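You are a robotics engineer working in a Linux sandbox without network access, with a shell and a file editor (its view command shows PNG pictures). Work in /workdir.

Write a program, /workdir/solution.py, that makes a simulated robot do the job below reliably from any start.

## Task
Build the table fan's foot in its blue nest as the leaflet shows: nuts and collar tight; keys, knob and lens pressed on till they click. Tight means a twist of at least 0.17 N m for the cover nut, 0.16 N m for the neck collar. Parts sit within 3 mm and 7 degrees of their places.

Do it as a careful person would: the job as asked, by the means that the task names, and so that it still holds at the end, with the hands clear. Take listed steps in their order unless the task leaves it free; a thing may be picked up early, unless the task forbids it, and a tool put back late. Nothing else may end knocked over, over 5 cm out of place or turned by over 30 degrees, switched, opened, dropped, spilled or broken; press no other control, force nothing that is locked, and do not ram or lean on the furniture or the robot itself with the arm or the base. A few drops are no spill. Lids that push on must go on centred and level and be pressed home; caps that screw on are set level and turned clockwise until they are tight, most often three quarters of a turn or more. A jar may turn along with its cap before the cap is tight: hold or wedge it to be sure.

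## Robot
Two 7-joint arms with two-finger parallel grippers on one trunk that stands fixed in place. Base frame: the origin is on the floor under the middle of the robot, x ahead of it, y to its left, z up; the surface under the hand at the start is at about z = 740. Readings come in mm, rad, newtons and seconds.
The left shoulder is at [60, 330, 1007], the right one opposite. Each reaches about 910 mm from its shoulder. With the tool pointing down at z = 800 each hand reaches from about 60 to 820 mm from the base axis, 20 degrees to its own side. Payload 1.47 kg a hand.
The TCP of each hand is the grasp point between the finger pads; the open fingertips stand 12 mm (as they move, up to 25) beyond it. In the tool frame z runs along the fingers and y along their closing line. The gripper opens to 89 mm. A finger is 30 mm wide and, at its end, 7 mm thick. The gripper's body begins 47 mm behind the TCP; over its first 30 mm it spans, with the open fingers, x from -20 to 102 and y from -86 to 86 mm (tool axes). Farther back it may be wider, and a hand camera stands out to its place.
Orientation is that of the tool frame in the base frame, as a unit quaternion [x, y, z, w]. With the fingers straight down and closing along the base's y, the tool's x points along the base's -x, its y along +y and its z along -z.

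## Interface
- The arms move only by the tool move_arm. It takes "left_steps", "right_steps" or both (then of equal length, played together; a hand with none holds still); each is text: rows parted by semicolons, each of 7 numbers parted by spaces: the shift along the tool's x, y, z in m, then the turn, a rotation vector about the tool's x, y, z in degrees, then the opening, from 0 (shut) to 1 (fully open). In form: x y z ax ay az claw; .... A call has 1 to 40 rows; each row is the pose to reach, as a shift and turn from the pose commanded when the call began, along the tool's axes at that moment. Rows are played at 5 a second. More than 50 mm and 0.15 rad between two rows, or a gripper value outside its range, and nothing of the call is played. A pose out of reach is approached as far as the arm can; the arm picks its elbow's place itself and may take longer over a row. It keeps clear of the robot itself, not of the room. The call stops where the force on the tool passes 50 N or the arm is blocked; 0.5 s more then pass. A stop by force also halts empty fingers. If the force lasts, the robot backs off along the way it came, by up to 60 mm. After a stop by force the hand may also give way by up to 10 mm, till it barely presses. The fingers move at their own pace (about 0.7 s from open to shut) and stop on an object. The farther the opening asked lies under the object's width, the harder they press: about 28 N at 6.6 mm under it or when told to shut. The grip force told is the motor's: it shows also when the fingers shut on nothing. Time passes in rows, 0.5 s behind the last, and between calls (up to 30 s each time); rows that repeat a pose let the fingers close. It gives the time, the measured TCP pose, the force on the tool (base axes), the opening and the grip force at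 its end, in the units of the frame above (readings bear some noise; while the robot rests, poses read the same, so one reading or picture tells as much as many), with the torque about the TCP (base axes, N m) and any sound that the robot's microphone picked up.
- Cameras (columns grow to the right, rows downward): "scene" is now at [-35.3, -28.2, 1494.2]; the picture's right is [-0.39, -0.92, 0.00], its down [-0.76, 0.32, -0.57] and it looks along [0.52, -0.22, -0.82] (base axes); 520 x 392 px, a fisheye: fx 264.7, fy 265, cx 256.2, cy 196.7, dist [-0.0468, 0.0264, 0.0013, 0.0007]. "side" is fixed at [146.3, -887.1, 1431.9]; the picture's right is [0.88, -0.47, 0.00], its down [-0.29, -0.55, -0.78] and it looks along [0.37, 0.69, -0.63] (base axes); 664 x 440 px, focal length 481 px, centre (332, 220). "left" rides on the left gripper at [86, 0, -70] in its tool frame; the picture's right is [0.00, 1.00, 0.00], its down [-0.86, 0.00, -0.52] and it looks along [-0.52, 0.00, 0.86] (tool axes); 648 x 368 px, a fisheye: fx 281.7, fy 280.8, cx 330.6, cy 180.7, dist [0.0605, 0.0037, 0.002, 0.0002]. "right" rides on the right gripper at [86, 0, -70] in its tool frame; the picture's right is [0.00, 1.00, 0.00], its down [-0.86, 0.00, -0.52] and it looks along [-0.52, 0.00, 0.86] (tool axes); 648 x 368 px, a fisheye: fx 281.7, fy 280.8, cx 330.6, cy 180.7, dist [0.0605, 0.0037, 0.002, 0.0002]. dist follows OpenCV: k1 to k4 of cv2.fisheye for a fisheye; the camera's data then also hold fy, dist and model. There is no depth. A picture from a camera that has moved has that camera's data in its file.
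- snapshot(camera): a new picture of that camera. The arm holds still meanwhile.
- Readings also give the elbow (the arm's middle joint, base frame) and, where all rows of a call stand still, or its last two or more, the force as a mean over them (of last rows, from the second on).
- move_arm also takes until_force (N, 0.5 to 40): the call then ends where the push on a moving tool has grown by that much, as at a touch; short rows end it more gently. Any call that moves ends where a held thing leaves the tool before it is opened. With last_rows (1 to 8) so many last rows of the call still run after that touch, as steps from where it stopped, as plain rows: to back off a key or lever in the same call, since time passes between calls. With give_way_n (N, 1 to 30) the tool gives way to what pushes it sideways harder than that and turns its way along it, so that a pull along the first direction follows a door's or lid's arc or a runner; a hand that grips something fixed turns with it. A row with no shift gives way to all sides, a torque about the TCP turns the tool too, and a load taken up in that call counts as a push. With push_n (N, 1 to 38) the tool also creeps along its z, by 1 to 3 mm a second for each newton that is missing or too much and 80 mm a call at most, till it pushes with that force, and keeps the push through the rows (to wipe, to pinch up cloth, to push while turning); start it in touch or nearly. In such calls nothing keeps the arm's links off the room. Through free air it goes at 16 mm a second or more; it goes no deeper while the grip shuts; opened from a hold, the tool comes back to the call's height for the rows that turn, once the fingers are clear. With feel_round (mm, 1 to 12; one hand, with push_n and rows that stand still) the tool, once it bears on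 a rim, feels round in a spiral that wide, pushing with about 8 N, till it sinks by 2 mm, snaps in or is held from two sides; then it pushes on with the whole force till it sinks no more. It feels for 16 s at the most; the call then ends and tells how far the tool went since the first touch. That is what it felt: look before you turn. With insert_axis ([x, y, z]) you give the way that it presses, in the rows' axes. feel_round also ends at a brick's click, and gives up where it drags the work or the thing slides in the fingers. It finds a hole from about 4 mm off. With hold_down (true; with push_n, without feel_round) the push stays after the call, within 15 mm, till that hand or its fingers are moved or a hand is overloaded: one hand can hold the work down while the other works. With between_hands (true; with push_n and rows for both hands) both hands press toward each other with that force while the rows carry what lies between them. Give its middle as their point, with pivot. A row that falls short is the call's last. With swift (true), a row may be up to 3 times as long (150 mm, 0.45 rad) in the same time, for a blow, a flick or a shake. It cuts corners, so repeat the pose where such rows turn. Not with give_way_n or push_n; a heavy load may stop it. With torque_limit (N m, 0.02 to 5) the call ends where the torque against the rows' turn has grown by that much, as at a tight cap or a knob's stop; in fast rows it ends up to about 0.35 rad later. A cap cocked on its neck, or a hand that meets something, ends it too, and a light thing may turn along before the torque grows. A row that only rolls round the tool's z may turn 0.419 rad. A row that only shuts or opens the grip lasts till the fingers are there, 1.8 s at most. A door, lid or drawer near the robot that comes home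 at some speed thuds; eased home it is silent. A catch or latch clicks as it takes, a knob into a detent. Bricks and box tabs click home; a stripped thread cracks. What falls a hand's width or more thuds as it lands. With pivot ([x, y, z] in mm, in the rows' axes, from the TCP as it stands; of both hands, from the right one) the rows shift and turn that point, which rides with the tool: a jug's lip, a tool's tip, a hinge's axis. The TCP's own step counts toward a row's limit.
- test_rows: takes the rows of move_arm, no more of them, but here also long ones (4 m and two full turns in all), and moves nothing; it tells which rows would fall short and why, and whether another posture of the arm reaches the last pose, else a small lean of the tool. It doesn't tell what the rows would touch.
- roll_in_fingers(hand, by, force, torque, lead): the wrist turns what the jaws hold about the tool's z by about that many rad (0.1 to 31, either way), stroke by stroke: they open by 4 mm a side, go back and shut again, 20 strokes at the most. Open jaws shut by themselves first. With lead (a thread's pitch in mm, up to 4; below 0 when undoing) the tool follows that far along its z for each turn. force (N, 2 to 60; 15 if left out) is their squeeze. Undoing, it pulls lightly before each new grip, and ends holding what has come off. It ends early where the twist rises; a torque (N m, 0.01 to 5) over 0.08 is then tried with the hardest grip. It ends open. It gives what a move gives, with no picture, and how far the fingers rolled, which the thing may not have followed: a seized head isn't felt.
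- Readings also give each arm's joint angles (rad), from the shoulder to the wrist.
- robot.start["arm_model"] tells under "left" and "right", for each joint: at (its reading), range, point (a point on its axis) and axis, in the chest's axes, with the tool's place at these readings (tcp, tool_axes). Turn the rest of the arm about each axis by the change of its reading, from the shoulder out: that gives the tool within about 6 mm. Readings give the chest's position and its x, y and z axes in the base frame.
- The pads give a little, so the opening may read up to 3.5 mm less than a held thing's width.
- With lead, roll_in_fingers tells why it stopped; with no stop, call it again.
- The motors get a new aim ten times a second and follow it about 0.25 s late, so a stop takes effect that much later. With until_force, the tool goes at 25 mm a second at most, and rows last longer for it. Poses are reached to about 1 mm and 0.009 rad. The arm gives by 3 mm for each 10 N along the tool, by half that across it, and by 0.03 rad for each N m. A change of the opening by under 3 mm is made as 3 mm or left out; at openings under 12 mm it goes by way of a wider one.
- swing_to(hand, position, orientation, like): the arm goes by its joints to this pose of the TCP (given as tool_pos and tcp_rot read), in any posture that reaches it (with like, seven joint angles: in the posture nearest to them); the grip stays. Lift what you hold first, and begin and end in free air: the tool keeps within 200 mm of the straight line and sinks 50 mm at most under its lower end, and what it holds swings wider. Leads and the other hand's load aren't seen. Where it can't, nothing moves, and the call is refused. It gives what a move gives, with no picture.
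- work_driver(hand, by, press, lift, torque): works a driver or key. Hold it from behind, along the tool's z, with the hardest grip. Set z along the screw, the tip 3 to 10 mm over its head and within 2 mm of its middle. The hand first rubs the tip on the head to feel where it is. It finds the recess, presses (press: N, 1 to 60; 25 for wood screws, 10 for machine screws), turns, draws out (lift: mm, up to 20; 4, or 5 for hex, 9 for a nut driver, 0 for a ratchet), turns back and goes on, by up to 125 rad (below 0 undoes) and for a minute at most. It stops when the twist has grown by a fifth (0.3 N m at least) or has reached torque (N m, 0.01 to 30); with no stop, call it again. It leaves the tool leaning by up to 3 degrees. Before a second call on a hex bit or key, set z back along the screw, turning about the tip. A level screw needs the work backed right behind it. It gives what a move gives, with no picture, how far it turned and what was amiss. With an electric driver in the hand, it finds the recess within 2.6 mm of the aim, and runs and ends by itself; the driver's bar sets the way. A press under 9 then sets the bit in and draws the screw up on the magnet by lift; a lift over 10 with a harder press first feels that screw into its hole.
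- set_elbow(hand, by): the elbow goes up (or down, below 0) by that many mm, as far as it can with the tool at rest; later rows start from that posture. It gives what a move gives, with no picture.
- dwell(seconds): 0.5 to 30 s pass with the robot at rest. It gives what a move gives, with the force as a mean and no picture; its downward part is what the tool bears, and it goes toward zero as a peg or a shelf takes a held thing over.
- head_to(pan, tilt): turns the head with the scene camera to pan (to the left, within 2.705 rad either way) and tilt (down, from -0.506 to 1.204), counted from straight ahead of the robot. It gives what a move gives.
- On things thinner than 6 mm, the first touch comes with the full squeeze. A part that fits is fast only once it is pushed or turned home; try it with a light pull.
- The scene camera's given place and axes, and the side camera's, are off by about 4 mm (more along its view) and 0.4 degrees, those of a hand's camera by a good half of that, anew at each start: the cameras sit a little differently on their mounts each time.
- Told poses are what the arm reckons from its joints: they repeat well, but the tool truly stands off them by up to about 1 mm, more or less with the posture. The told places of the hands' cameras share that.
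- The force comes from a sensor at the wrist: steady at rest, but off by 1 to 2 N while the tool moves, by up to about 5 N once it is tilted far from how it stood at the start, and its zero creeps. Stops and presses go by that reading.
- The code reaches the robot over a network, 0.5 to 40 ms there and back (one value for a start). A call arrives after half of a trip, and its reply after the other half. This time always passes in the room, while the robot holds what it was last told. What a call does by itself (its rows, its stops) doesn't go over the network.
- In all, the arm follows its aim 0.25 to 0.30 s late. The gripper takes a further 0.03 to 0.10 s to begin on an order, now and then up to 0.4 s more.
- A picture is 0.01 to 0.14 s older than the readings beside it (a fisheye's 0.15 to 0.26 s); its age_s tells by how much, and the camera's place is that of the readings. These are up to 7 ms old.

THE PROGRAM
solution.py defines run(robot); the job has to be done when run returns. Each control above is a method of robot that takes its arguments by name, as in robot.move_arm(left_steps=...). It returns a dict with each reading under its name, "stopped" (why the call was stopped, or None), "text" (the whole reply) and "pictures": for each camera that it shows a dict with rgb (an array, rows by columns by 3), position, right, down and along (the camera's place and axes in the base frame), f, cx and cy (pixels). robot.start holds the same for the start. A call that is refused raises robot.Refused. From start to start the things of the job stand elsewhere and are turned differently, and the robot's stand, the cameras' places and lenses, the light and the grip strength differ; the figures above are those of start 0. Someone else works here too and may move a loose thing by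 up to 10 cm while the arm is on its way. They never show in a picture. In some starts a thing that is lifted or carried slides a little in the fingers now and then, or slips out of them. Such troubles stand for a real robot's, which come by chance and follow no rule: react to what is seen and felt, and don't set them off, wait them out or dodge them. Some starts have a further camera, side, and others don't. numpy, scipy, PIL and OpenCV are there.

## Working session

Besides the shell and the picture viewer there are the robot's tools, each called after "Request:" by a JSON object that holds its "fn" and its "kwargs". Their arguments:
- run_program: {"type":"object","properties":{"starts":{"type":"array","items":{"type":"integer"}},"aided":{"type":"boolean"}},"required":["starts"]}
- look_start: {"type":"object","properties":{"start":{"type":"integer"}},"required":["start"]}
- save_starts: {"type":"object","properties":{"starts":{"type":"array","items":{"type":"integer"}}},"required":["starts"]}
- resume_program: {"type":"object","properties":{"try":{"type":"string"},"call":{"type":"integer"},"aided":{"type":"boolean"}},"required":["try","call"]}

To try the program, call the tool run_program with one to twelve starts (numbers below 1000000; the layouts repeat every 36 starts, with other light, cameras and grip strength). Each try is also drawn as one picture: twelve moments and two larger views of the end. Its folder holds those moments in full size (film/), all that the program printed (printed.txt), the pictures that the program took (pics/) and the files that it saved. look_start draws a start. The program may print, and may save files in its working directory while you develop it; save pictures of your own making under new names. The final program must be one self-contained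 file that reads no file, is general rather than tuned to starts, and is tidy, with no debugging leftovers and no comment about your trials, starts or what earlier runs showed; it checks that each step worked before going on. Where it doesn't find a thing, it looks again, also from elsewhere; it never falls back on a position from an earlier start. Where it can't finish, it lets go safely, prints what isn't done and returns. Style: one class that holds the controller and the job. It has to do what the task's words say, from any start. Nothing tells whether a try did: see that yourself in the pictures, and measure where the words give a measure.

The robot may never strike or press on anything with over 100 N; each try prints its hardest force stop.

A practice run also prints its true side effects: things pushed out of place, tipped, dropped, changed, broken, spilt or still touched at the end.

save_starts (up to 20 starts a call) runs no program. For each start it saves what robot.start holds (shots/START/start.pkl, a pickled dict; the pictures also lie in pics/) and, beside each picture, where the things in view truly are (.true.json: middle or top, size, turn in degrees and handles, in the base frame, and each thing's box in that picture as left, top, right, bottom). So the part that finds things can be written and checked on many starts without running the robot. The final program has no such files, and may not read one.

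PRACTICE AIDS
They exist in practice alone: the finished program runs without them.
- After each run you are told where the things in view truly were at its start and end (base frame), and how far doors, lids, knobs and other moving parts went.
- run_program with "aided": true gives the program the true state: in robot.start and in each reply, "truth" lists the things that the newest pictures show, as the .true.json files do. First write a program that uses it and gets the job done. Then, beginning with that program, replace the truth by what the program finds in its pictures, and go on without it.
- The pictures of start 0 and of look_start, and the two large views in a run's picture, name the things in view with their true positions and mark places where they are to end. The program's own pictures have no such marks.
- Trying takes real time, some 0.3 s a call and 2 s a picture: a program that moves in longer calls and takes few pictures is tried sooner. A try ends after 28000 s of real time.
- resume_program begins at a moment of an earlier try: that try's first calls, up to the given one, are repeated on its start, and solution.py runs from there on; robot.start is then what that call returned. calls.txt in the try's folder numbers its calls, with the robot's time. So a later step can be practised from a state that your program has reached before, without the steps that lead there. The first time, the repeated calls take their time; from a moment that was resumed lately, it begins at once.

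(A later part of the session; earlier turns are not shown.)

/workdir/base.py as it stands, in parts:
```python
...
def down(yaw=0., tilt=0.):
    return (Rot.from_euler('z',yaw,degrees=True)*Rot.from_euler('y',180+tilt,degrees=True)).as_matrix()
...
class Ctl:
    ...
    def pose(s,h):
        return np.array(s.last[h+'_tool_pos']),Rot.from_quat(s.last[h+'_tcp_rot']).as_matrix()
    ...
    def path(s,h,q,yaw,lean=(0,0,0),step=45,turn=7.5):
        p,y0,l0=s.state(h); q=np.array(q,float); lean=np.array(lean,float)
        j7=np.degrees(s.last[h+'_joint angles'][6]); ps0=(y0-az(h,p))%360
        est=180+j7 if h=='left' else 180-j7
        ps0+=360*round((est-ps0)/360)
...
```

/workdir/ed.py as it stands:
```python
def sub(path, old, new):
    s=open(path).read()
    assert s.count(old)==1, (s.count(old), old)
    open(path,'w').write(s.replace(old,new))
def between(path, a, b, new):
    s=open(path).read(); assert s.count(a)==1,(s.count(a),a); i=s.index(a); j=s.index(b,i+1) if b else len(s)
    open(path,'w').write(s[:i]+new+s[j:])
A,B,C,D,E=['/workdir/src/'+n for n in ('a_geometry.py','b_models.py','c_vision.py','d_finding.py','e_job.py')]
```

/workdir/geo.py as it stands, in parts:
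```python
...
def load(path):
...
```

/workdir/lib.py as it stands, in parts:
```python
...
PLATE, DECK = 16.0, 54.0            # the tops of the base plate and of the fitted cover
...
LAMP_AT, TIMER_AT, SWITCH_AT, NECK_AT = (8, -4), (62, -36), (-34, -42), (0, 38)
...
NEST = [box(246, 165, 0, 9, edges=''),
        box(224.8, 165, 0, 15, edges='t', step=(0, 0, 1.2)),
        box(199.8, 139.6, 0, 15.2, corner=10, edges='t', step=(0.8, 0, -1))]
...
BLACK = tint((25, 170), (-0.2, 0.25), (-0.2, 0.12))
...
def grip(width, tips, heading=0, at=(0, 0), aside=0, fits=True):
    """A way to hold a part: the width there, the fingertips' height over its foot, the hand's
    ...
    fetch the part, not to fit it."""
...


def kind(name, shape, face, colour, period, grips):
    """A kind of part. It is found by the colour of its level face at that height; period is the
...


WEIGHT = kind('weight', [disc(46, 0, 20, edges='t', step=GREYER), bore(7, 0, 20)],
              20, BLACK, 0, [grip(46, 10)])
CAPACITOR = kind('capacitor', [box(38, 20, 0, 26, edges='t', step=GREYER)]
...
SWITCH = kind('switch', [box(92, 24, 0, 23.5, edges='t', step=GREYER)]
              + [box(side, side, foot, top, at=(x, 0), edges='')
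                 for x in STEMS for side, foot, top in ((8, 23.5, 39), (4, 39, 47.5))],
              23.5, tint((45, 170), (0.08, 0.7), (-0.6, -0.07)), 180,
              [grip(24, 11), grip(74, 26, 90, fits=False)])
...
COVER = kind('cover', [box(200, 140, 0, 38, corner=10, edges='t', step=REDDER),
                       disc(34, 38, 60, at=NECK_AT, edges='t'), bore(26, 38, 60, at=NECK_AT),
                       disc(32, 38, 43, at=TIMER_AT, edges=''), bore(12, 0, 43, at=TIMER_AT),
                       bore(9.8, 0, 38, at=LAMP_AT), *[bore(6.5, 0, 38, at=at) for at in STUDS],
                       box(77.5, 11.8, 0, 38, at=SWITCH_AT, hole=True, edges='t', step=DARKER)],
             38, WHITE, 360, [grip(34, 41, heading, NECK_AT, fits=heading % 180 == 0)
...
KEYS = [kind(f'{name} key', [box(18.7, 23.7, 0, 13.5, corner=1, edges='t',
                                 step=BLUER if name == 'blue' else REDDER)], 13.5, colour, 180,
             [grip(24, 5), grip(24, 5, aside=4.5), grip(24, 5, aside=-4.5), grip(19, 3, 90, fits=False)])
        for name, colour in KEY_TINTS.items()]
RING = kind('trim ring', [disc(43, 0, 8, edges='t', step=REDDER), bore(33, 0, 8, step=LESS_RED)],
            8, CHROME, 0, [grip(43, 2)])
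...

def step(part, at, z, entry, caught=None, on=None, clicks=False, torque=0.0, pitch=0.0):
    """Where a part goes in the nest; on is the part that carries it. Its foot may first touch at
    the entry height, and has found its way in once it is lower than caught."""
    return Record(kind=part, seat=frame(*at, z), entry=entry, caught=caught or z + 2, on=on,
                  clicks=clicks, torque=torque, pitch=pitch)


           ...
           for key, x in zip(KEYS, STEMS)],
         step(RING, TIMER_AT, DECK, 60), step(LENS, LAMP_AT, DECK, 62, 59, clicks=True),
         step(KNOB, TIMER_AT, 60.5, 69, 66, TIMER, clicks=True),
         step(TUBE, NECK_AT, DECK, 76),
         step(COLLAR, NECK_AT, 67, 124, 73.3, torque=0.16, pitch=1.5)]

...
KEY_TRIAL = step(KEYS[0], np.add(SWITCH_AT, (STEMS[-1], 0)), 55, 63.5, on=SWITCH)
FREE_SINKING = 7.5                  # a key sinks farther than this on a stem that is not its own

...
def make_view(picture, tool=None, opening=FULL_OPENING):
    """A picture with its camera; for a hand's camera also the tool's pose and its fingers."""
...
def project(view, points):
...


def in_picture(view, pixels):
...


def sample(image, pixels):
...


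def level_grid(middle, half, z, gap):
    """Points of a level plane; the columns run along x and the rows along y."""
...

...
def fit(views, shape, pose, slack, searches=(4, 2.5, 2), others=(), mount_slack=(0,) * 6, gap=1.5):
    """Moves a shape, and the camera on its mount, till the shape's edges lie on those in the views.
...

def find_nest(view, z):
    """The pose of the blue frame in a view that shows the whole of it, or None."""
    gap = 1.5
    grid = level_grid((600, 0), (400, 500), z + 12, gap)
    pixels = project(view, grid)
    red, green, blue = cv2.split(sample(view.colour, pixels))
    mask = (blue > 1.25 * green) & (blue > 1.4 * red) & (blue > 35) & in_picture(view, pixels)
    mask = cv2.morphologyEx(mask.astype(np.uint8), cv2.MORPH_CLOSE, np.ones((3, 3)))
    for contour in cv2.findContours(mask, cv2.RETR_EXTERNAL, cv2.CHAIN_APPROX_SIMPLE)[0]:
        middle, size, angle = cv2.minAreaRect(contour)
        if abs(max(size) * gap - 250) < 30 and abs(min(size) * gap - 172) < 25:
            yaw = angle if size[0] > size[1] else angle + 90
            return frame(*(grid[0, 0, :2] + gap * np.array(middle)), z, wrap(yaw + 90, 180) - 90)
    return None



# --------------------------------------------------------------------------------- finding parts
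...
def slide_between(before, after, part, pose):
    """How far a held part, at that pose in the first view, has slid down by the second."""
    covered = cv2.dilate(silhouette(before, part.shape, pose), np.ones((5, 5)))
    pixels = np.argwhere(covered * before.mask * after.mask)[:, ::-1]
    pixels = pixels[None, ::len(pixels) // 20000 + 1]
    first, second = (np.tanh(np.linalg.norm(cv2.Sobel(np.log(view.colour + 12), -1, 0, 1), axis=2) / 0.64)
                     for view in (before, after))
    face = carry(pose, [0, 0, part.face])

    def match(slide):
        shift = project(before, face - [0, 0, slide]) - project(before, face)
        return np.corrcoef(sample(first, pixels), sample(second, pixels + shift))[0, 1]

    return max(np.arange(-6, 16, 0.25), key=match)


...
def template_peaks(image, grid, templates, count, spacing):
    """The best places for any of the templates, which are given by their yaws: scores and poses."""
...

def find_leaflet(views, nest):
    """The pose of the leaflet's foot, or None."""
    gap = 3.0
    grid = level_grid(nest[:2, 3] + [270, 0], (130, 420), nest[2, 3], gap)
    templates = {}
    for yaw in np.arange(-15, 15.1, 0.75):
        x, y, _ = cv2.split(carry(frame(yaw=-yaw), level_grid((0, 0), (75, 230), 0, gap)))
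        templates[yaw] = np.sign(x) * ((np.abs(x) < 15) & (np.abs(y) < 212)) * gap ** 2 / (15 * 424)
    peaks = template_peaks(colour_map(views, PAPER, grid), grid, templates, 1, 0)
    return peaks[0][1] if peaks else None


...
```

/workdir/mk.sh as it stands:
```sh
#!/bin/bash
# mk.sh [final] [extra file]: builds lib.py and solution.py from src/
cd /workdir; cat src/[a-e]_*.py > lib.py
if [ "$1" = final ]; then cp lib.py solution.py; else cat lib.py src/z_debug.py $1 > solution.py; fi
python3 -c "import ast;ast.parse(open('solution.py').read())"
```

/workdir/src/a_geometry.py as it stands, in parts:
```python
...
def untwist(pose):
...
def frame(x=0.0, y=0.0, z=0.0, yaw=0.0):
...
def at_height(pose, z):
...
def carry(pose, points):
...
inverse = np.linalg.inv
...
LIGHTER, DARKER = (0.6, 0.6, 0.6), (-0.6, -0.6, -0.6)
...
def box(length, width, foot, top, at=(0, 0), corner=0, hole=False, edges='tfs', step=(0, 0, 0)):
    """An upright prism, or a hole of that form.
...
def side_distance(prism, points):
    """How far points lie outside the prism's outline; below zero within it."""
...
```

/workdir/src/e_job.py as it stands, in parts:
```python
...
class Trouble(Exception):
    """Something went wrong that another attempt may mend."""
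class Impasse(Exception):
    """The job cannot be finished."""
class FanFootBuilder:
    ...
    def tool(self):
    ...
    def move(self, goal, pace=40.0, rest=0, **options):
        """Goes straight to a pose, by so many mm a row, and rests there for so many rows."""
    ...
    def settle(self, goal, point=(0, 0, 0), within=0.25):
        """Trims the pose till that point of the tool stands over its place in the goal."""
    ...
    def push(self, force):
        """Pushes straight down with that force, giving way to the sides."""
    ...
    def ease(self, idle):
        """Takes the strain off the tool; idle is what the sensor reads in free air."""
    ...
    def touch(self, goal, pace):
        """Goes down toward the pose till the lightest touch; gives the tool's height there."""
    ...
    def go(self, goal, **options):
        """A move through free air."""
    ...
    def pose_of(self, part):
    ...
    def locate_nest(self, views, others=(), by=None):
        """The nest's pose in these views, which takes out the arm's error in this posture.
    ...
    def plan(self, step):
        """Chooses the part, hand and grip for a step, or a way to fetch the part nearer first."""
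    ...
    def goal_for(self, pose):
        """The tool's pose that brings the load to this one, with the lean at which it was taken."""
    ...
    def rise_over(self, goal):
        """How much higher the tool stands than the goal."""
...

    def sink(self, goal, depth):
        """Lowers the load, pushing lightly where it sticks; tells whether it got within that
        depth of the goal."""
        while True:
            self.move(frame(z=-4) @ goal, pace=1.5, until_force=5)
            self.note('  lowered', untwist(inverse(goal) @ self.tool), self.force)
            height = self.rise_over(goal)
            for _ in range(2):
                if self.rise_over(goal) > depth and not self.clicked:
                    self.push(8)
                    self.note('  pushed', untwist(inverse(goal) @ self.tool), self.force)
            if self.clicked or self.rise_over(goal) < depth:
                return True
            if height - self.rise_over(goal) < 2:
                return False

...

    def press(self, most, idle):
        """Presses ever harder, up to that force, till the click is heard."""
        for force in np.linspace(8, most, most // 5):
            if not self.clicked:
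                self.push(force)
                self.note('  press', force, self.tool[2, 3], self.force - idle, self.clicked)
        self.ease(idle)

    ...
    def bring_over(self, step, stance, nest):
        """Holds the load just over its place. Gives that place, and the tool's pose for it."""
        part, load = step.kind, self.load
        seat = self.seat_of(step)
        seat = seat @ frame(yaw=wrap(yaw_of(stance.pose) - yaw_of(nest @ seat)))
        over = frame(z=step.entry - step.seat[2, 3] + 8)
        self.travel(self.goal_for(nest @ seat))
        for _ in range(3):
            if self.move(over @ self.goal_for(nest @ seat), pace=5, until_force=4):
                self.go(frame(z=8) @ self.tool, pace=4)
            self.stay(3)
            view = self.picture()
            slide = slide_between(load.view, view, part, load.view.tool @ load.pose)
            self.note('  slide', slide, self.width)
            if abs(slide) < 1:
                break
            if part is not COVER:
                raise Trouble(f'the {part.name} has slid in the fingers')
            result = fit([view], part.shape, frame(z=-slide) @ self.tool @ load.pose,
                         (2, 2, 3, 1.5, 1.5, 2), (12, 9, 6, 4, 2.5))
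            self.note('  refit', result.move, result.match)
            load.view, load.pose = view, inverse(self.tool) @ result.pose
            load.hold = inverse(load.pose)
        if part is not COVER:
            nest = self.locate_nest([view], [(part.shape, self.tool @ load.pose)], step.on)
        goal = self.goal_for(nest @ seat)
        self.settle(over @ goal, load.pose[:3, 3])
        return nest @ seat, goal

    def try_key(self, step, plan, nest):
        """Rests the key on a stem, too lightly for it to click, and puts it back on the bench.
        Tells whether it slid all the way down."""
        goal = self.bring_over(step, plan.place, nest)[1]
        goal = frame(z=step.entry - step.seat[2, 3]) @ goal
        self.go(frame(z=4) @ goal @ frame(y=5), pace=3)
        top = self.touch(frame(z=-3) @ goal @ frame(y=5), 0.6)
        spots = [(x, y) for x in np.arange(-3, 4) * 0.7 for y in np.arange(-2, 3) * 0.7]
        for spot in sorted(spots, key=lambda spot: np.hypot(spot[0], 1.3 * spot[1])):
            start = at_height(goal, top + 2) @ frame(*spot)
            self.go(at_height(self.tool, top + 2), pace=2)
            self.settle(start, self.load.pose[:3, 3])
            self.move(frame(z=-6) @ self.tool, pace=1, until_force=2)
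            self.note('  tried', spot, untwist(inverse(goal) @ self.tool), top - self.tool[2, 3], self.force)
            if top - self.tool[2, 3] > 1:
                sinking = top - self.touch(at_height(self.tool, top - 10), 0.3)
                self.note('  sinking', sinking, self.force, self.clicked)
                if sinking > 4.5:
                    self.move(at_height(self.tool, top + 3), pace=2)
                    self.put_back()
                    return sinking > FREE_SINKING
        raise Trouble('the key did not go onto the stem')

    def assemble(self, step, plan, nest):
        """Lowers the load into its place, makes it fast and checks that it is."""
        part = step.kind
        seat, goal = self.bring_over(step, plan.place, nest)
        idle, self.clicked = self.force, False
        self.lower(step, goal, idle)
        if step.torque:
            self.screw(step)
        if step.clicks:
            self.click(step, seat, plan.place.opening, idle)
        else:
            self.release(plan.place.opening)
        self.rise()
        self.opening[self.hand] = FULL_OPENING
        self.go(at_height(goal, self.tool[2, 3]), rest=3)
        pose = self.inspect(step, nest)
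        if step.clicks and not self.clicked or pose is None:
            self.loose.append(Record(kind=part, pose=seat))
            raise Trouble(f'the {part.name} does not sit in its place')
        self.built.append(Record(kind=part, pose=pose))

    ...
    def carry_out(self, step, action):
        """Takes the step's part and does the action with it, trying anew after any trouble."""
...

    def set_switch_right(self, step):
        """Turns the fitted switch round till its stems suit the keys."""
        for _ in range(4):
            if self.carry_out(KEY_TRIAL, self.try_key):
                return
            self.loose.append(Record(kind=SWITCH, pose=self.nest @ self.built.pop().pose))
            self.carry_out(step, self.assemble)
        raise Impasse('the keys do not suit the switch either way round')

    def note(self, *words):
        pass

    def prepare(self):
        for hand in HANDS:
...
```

```bash
cd /workdir && python3 - <<'EOF'
from ed import *
sub(D,'''    """How far a held part, at that pose in the first view, has slid down by the second."""''',
'''    """How far a held part, at that pose in the first view, has slid down by the second; zero if
    the two can't be matched, as with a part that mirrors its surroundings."""''')
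sub(D,'''    return max(np.arange(-6, 16, 0.25), key=match)
''','''    best = max(np.arange(-6, 16, 0.25), key=match)
    return best if match(best) > 0.35 else 0.0
''')
between(C,'def find_nest(view, z):',None,'')
sub(D,'''def find_leaflet(views, nest):''','''def find_nest(view, z):
    """The pose of the blue frame in a view that shows the whole of it, or None."""
    gap = 2.0
    grid = level_grid((600, 0), (400, 500), z + 12, gap)
    pixels = project(view, grid)
    red, green, blue = cv2.split(sample(view.colour, pixels))
    mask = (blue > 1.25 * green) & (blue > 1.4 * red) & (blue > 35) & in_picture(view, pixels)
    templates = {}
    for yaw in np.arange(-135, -44, 1.5):
        points = carry(frame(yaw=-yaw), level_grid((0, 0), (160, 160), 0, gap))
        rim = (side_distance(NEST[0], points) < 0) & (side_distance(NEST[2], points) > 0)
        templates[yaw] = rim / rim.sum()
    peaks = template_peaks(mask.astype(np.float32), grid, templates, 1, 0)
    return at_height(peaks[0][1], z) if peaks and peaks[0][0] > 0.5 else None


def find_leaflet(views, nest):''')
sub(B,'''RING = kind(''','''RING = kind(''')
sub(B,'''             [grip(24, 5), grip(24, 5, aside=4.5), grip(24, 5, aside=-4.5), grip(19, 3, 90, fits=False)])''',
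'''             [*[grip(24, 3, aside=aside) for aside in (0, 4.5, -4.5)], grip(19, 3, 90, fits=False)])''')
sub(B,"20, BLACK, 0, [grip(46, 10)])","20, BLACK, 0, [grip(46, 4), grip(46, 10)])")
sub(B,'''def step(part, at, z, entry, caught=None, on=None, clicks=False, torque=0.0, pitch=0.0):
    """Where a part goes in the nest; on is the part that carries it. Its foot may first touch at
    the entry height, and has found its way in once it is lower than caught."""
    return Record(kind=part, seat=frame(*at, z), entry=entry, caught=caught or z + 2, on=on,
                  clicks=clicks, torque=torque, pitch=pitch)
''','''def stems_and_keys(count):
    """What shows of the switch through the cover, with so many keys on."""
    return ([box(side, side, foot, top, at=(x, 0), edges='t', step=LIGHTER)
             for x in STEMS for side, foot, top in ((8, 23.5, 39), (4.8, 39, 47.5))]
            + [box(18.7, 23.7, 39.5, 53.9, at=(x, 0), corner=1, edges='t') for x in STEMS[:count]])


def step(part, at, z, entry, caught=None, on=None, nudge=8, clicks=False, torque=0.0, pitch=0.0):
    """Where a part goes in the nest; on is the part that carries it. Its foot may first touch at
    the entry height, and has found its way in once it is lower than caught. nudge is the push, in
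    newtons, that it bears on its way there without tipping in the fingers."""
    return Record(kind=part, seat=frame(*at, z), entry=entry, caught=caught or z + 2, on=on,
                  nudge=nudge, clicks=clicks, torque=torque, pitch=pitch)
''')
sub(B,"step(RING, TIMER_AT, DECK, 60),","step(RING, TIMER_AT, DECK, 60, nudge=4),")
sub(B,"73.3, torque=0.16","73.3, nudge=4, torque=0.16")
sub(B,"FREE_SINKING = 7.5                  # a key sinks farther than this on a stem that is not its own",
"""FREE_SINKING = 7.6                  # a key sinks farther than this on a stem that is not its own
PROBING_SPOTS = sorted(((0.8 * x, 0.8 * y) for x in range(-3, 4) for y in range(-3, 4) if x * x + y * y < 11),
                       key=lambda spot: np.hypot(spot[0], 1.3 * spot[1]))""")
between(E,'    def sink(self','    def press(','''    def probe(self, goal):
        """Rests the load lightly on spots round the goal, where it now bears on a rim, till it
        sinks in; tells whether it did."""
        rim = self.tool[2, 3]
        for spot in PROBING_SPOTS:
            self.go(at_height(self.tool, rim + 2.5), pace=2)
            self.settle(at_height(goal, rim + 2.5) @ frame(*spot), self.load.pose[:3, 3])
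            self.move(at_height(self.tool, rim - 4), pace=1, until_force=2)
            self.note('  tried', np.array(spot), untwist(inverse(goal) @ self.tool), self.force)
            if self.tool[2, 3] < rim - 2:
                return True
        return False

    def lower(self, step, goal, idle):
        """Lowers the load till it has found its way in."""
        def caught(word):
            self.note('  ' + word, untwist(inverse(goal) @ self.tool), self.force - idle)
            return self.clicked or self.rise_over(goal) < step.caught - step.seat[2, 3]

        for _ in range(7):
            self.move(at_height(self.tool, goal[2, 3] - 4), pace=1.2, until_force=3)
            if caught('lowered'):
                return
            rim = self.tool[2, 3]
            self.push(step.nudge)
            self.push(step.nudge)
            self.ease(idle)
            if caught('pushed'):
                return
            if self.tool[2, 3] > rim - 2 and not self.probe(goal):
                break
        raise Trouble(f'the {step.kind.name} did not go in')

''')
sub(E,'''        if part is not COVER:
            nest = self.locate_nest([view], [(part.shape, self.tool @ load.pose)], step.on)
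        goal = self.goal_for(nest @ seat)
        self.settle(over @ goal, load.pose[:3, 3])
        return nest @ seat, goal
''','''        held = [(part.shape, self.tool @ load.pose)]
        if part is not COVER:
            nest = self.locate_nest([view], held, step.on)
        if step.on is SWITCH and step is not KEY_TRIAL:
            switch = nest @ self.pose_of(SWITCH)
            stems = fit([view], stems_and_keys(sum(key is item.kind for key in KEYS for item in self.built)),
                        switch, (1, 1, 0, 0, 0, 0.3), (4, 3, 2),
                        held + [(COVER.shape, nest @ self.pose_of(COVER))], gap=1)
            self.note('  stems', stems.move, stems.match)
            nest = stems.pose @ inverse(switch) @ nest
        goal = self.goal_for(nest @ seat)
        self.settle(frame(z=-5) @ over @ goal, load.pose[:3, 3])
        return nest @ seat, goal
''')
between(E,'    def try_key','    def assemble(','''    def try_key(self, step, plan, nest):
        """Rests the key on a stem, too lightly for it to click, and lifts it off again. Gives how
        far it slid down."""
        goal = frame(z=step.entry - step.seat[2, 3]) @ self.bring_over(step, plan.place, nest)[1]
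        self.go(frame(z=3) @ goal @ frame(y=5), pace=3)
        top = self.touch(frame(z=-3) @ goal @ frame(y=5), 0.6)
        sinking = self.probe(goal) and top - self.touch(at_height(self.tool, top - 10), 0.3)
        self.note('  sinking', sinking, self.force, self.clicked)
        self.move(at_height(self.tool, top + 3), pace=2)
        if sinking < 4.5:
            raise Trouble('the key did not go onto the stem')
        return sinking

''')
sub(E,'''        self.lower(step, goal, idle)
''','''        self.lower(step, goal, idle)
        self.ease(idle)
''')
between(E,'    def set_switch_right','    def note(','''    def set_switch_right(self, step):
        """Turns the fitted switch round till its stems suit the keys."""
        enough = FREE_SINKING
        for _ in range(6):
            sinking = self.carry_out(KEY_TRIAL, self.try_key)
            if sinking > enough:
                return
            enough = min(FREE_SINKING, sinking + 0.7)
            self.loose.append(Record(kind=SWITCH, pose=self.nest @ self.built.pop().pose))
            self.carry_out(step, self.assemble)
        raise Impasse('the keys do not suit the switch either way round')

''')
EOF
./mk.sh; cat > tmp/k7.py <<'EOF'
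import sys; sys.path.insert(0,'/workdir')
from tools import *; from lib import *; import re,time
for r in sorted(glob.glob('runs/016_start*')+glob.glob('runs/009_start*')):
    f=sorted(glob.glob(r+'/pics/*_scene.png'))[-1]
    if '000_' in f: continue
    j=json.load(open(f[:-3]+'json')); j=j.get('camera',j); j['rgb']=np.array(Image.open(f).convert('RGB'))
    t=time.time()
    try: n=find_nest(make_view(j),740)
    except KeyError as e: print(j.keys()); break
    c=[l for l in open(r+'/notes.txt') if 'calibrated' in l][:1] if glob.glob(r+'/notes.txt') else []
    print(r,np.round(untwist(n)[[0,1,5]],1) if n is not None else None,c and c[0].split('calibrated')[1][:46],round(time.time()-t,1))
EOF
python3 tmp/k7.py
```

```text
runs/009_start1 [586.   4. -90.] [] 0.5
runs/009_start10 [534.  54. -90.] [] 0.5
runs/009_start11 [536.  -94.  -91.5] [] 0.5
runs/009_start12 [542.  50. -90.] [] 0.5
runs/009_start2 [488.    4.  -91.5] [] 0.5
runs/009_start3 [490. -50. -90.] [] 0.5
runs/009_start4 [538.  62. -90.] [] 0.5
runs/009_start5 [532.   52.  -88.5] [] 0.5
runs/009_start6 [482.  -40.  -91.5] [] 0.5
runs/009_start7 [594.  -94.  -88.5] [] 0.5
runs/009_start8 [534.   98.  -91.5] [] 0.5
runs/009_start9 [532.   46.  -91.5] [] 0.5
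runs/016_start13 [580. -50. -90.]  [584.6 -50.5 739.3 -0.00 -0.00 -90.2] 0.68 [- 0.5
runs/016_start15 [590.  -52.  -88.5]  [585.3 -50.3 739.9 0.00 0.00 -89.9] 0.72 [-0. 0.5
runs/016_start16 [542.  -48.  -91.5]  [535.8 -50.1 740.4 -0.00 -0.00 -90.1] 0.74 [- 0.5
runs/016_start17 [578.   4. -90.]  [585.0 -0.69 739.7 -0.00 -0.00 -90.1] 0.68 [0 0.5
runs/016_start18 [592. -58. -90.]  [585.0 -50.4 740.1 -0.00 -0.00 -90.1] 0.69 [0 0.5
runs/016_start19 [534.  -46.  -88.5]  [534.4 -49.1 740.7 0.00 0.00 -89.8] 0.72 [-1. 0.6
runs/016_start20 [538.  -46.  -88.5]  [534.1 -50.0 739.5 -0.00 -0.00 -90.1] 0.68 [1 0.5
runs/016_start21 [484.  -48.  -88.5]  [485.0 -51.0 739.3 -0.00 -0.00 -90.2] 0.70 [0 0.5
runs/016_start22 [586.   2. -90.] [] 0.5
runs/016_start23 [588.  100.  -91.5]  [584.6 99.5 739.7 -0.00 -0.00 -90.2] 0.68 [-0 0.5
runs/016_start24 [544.   58.  -88.5]  [534.5 50.1 739.9 -0.00 -0.00 -90.1] 0.70 [-0 0.5
runs/016_start25 [552.  -52.  -88.5]  [535.4 -50.2 739.3 -0.00 -0.00 -90.4] 0.64 [0 0.5
```

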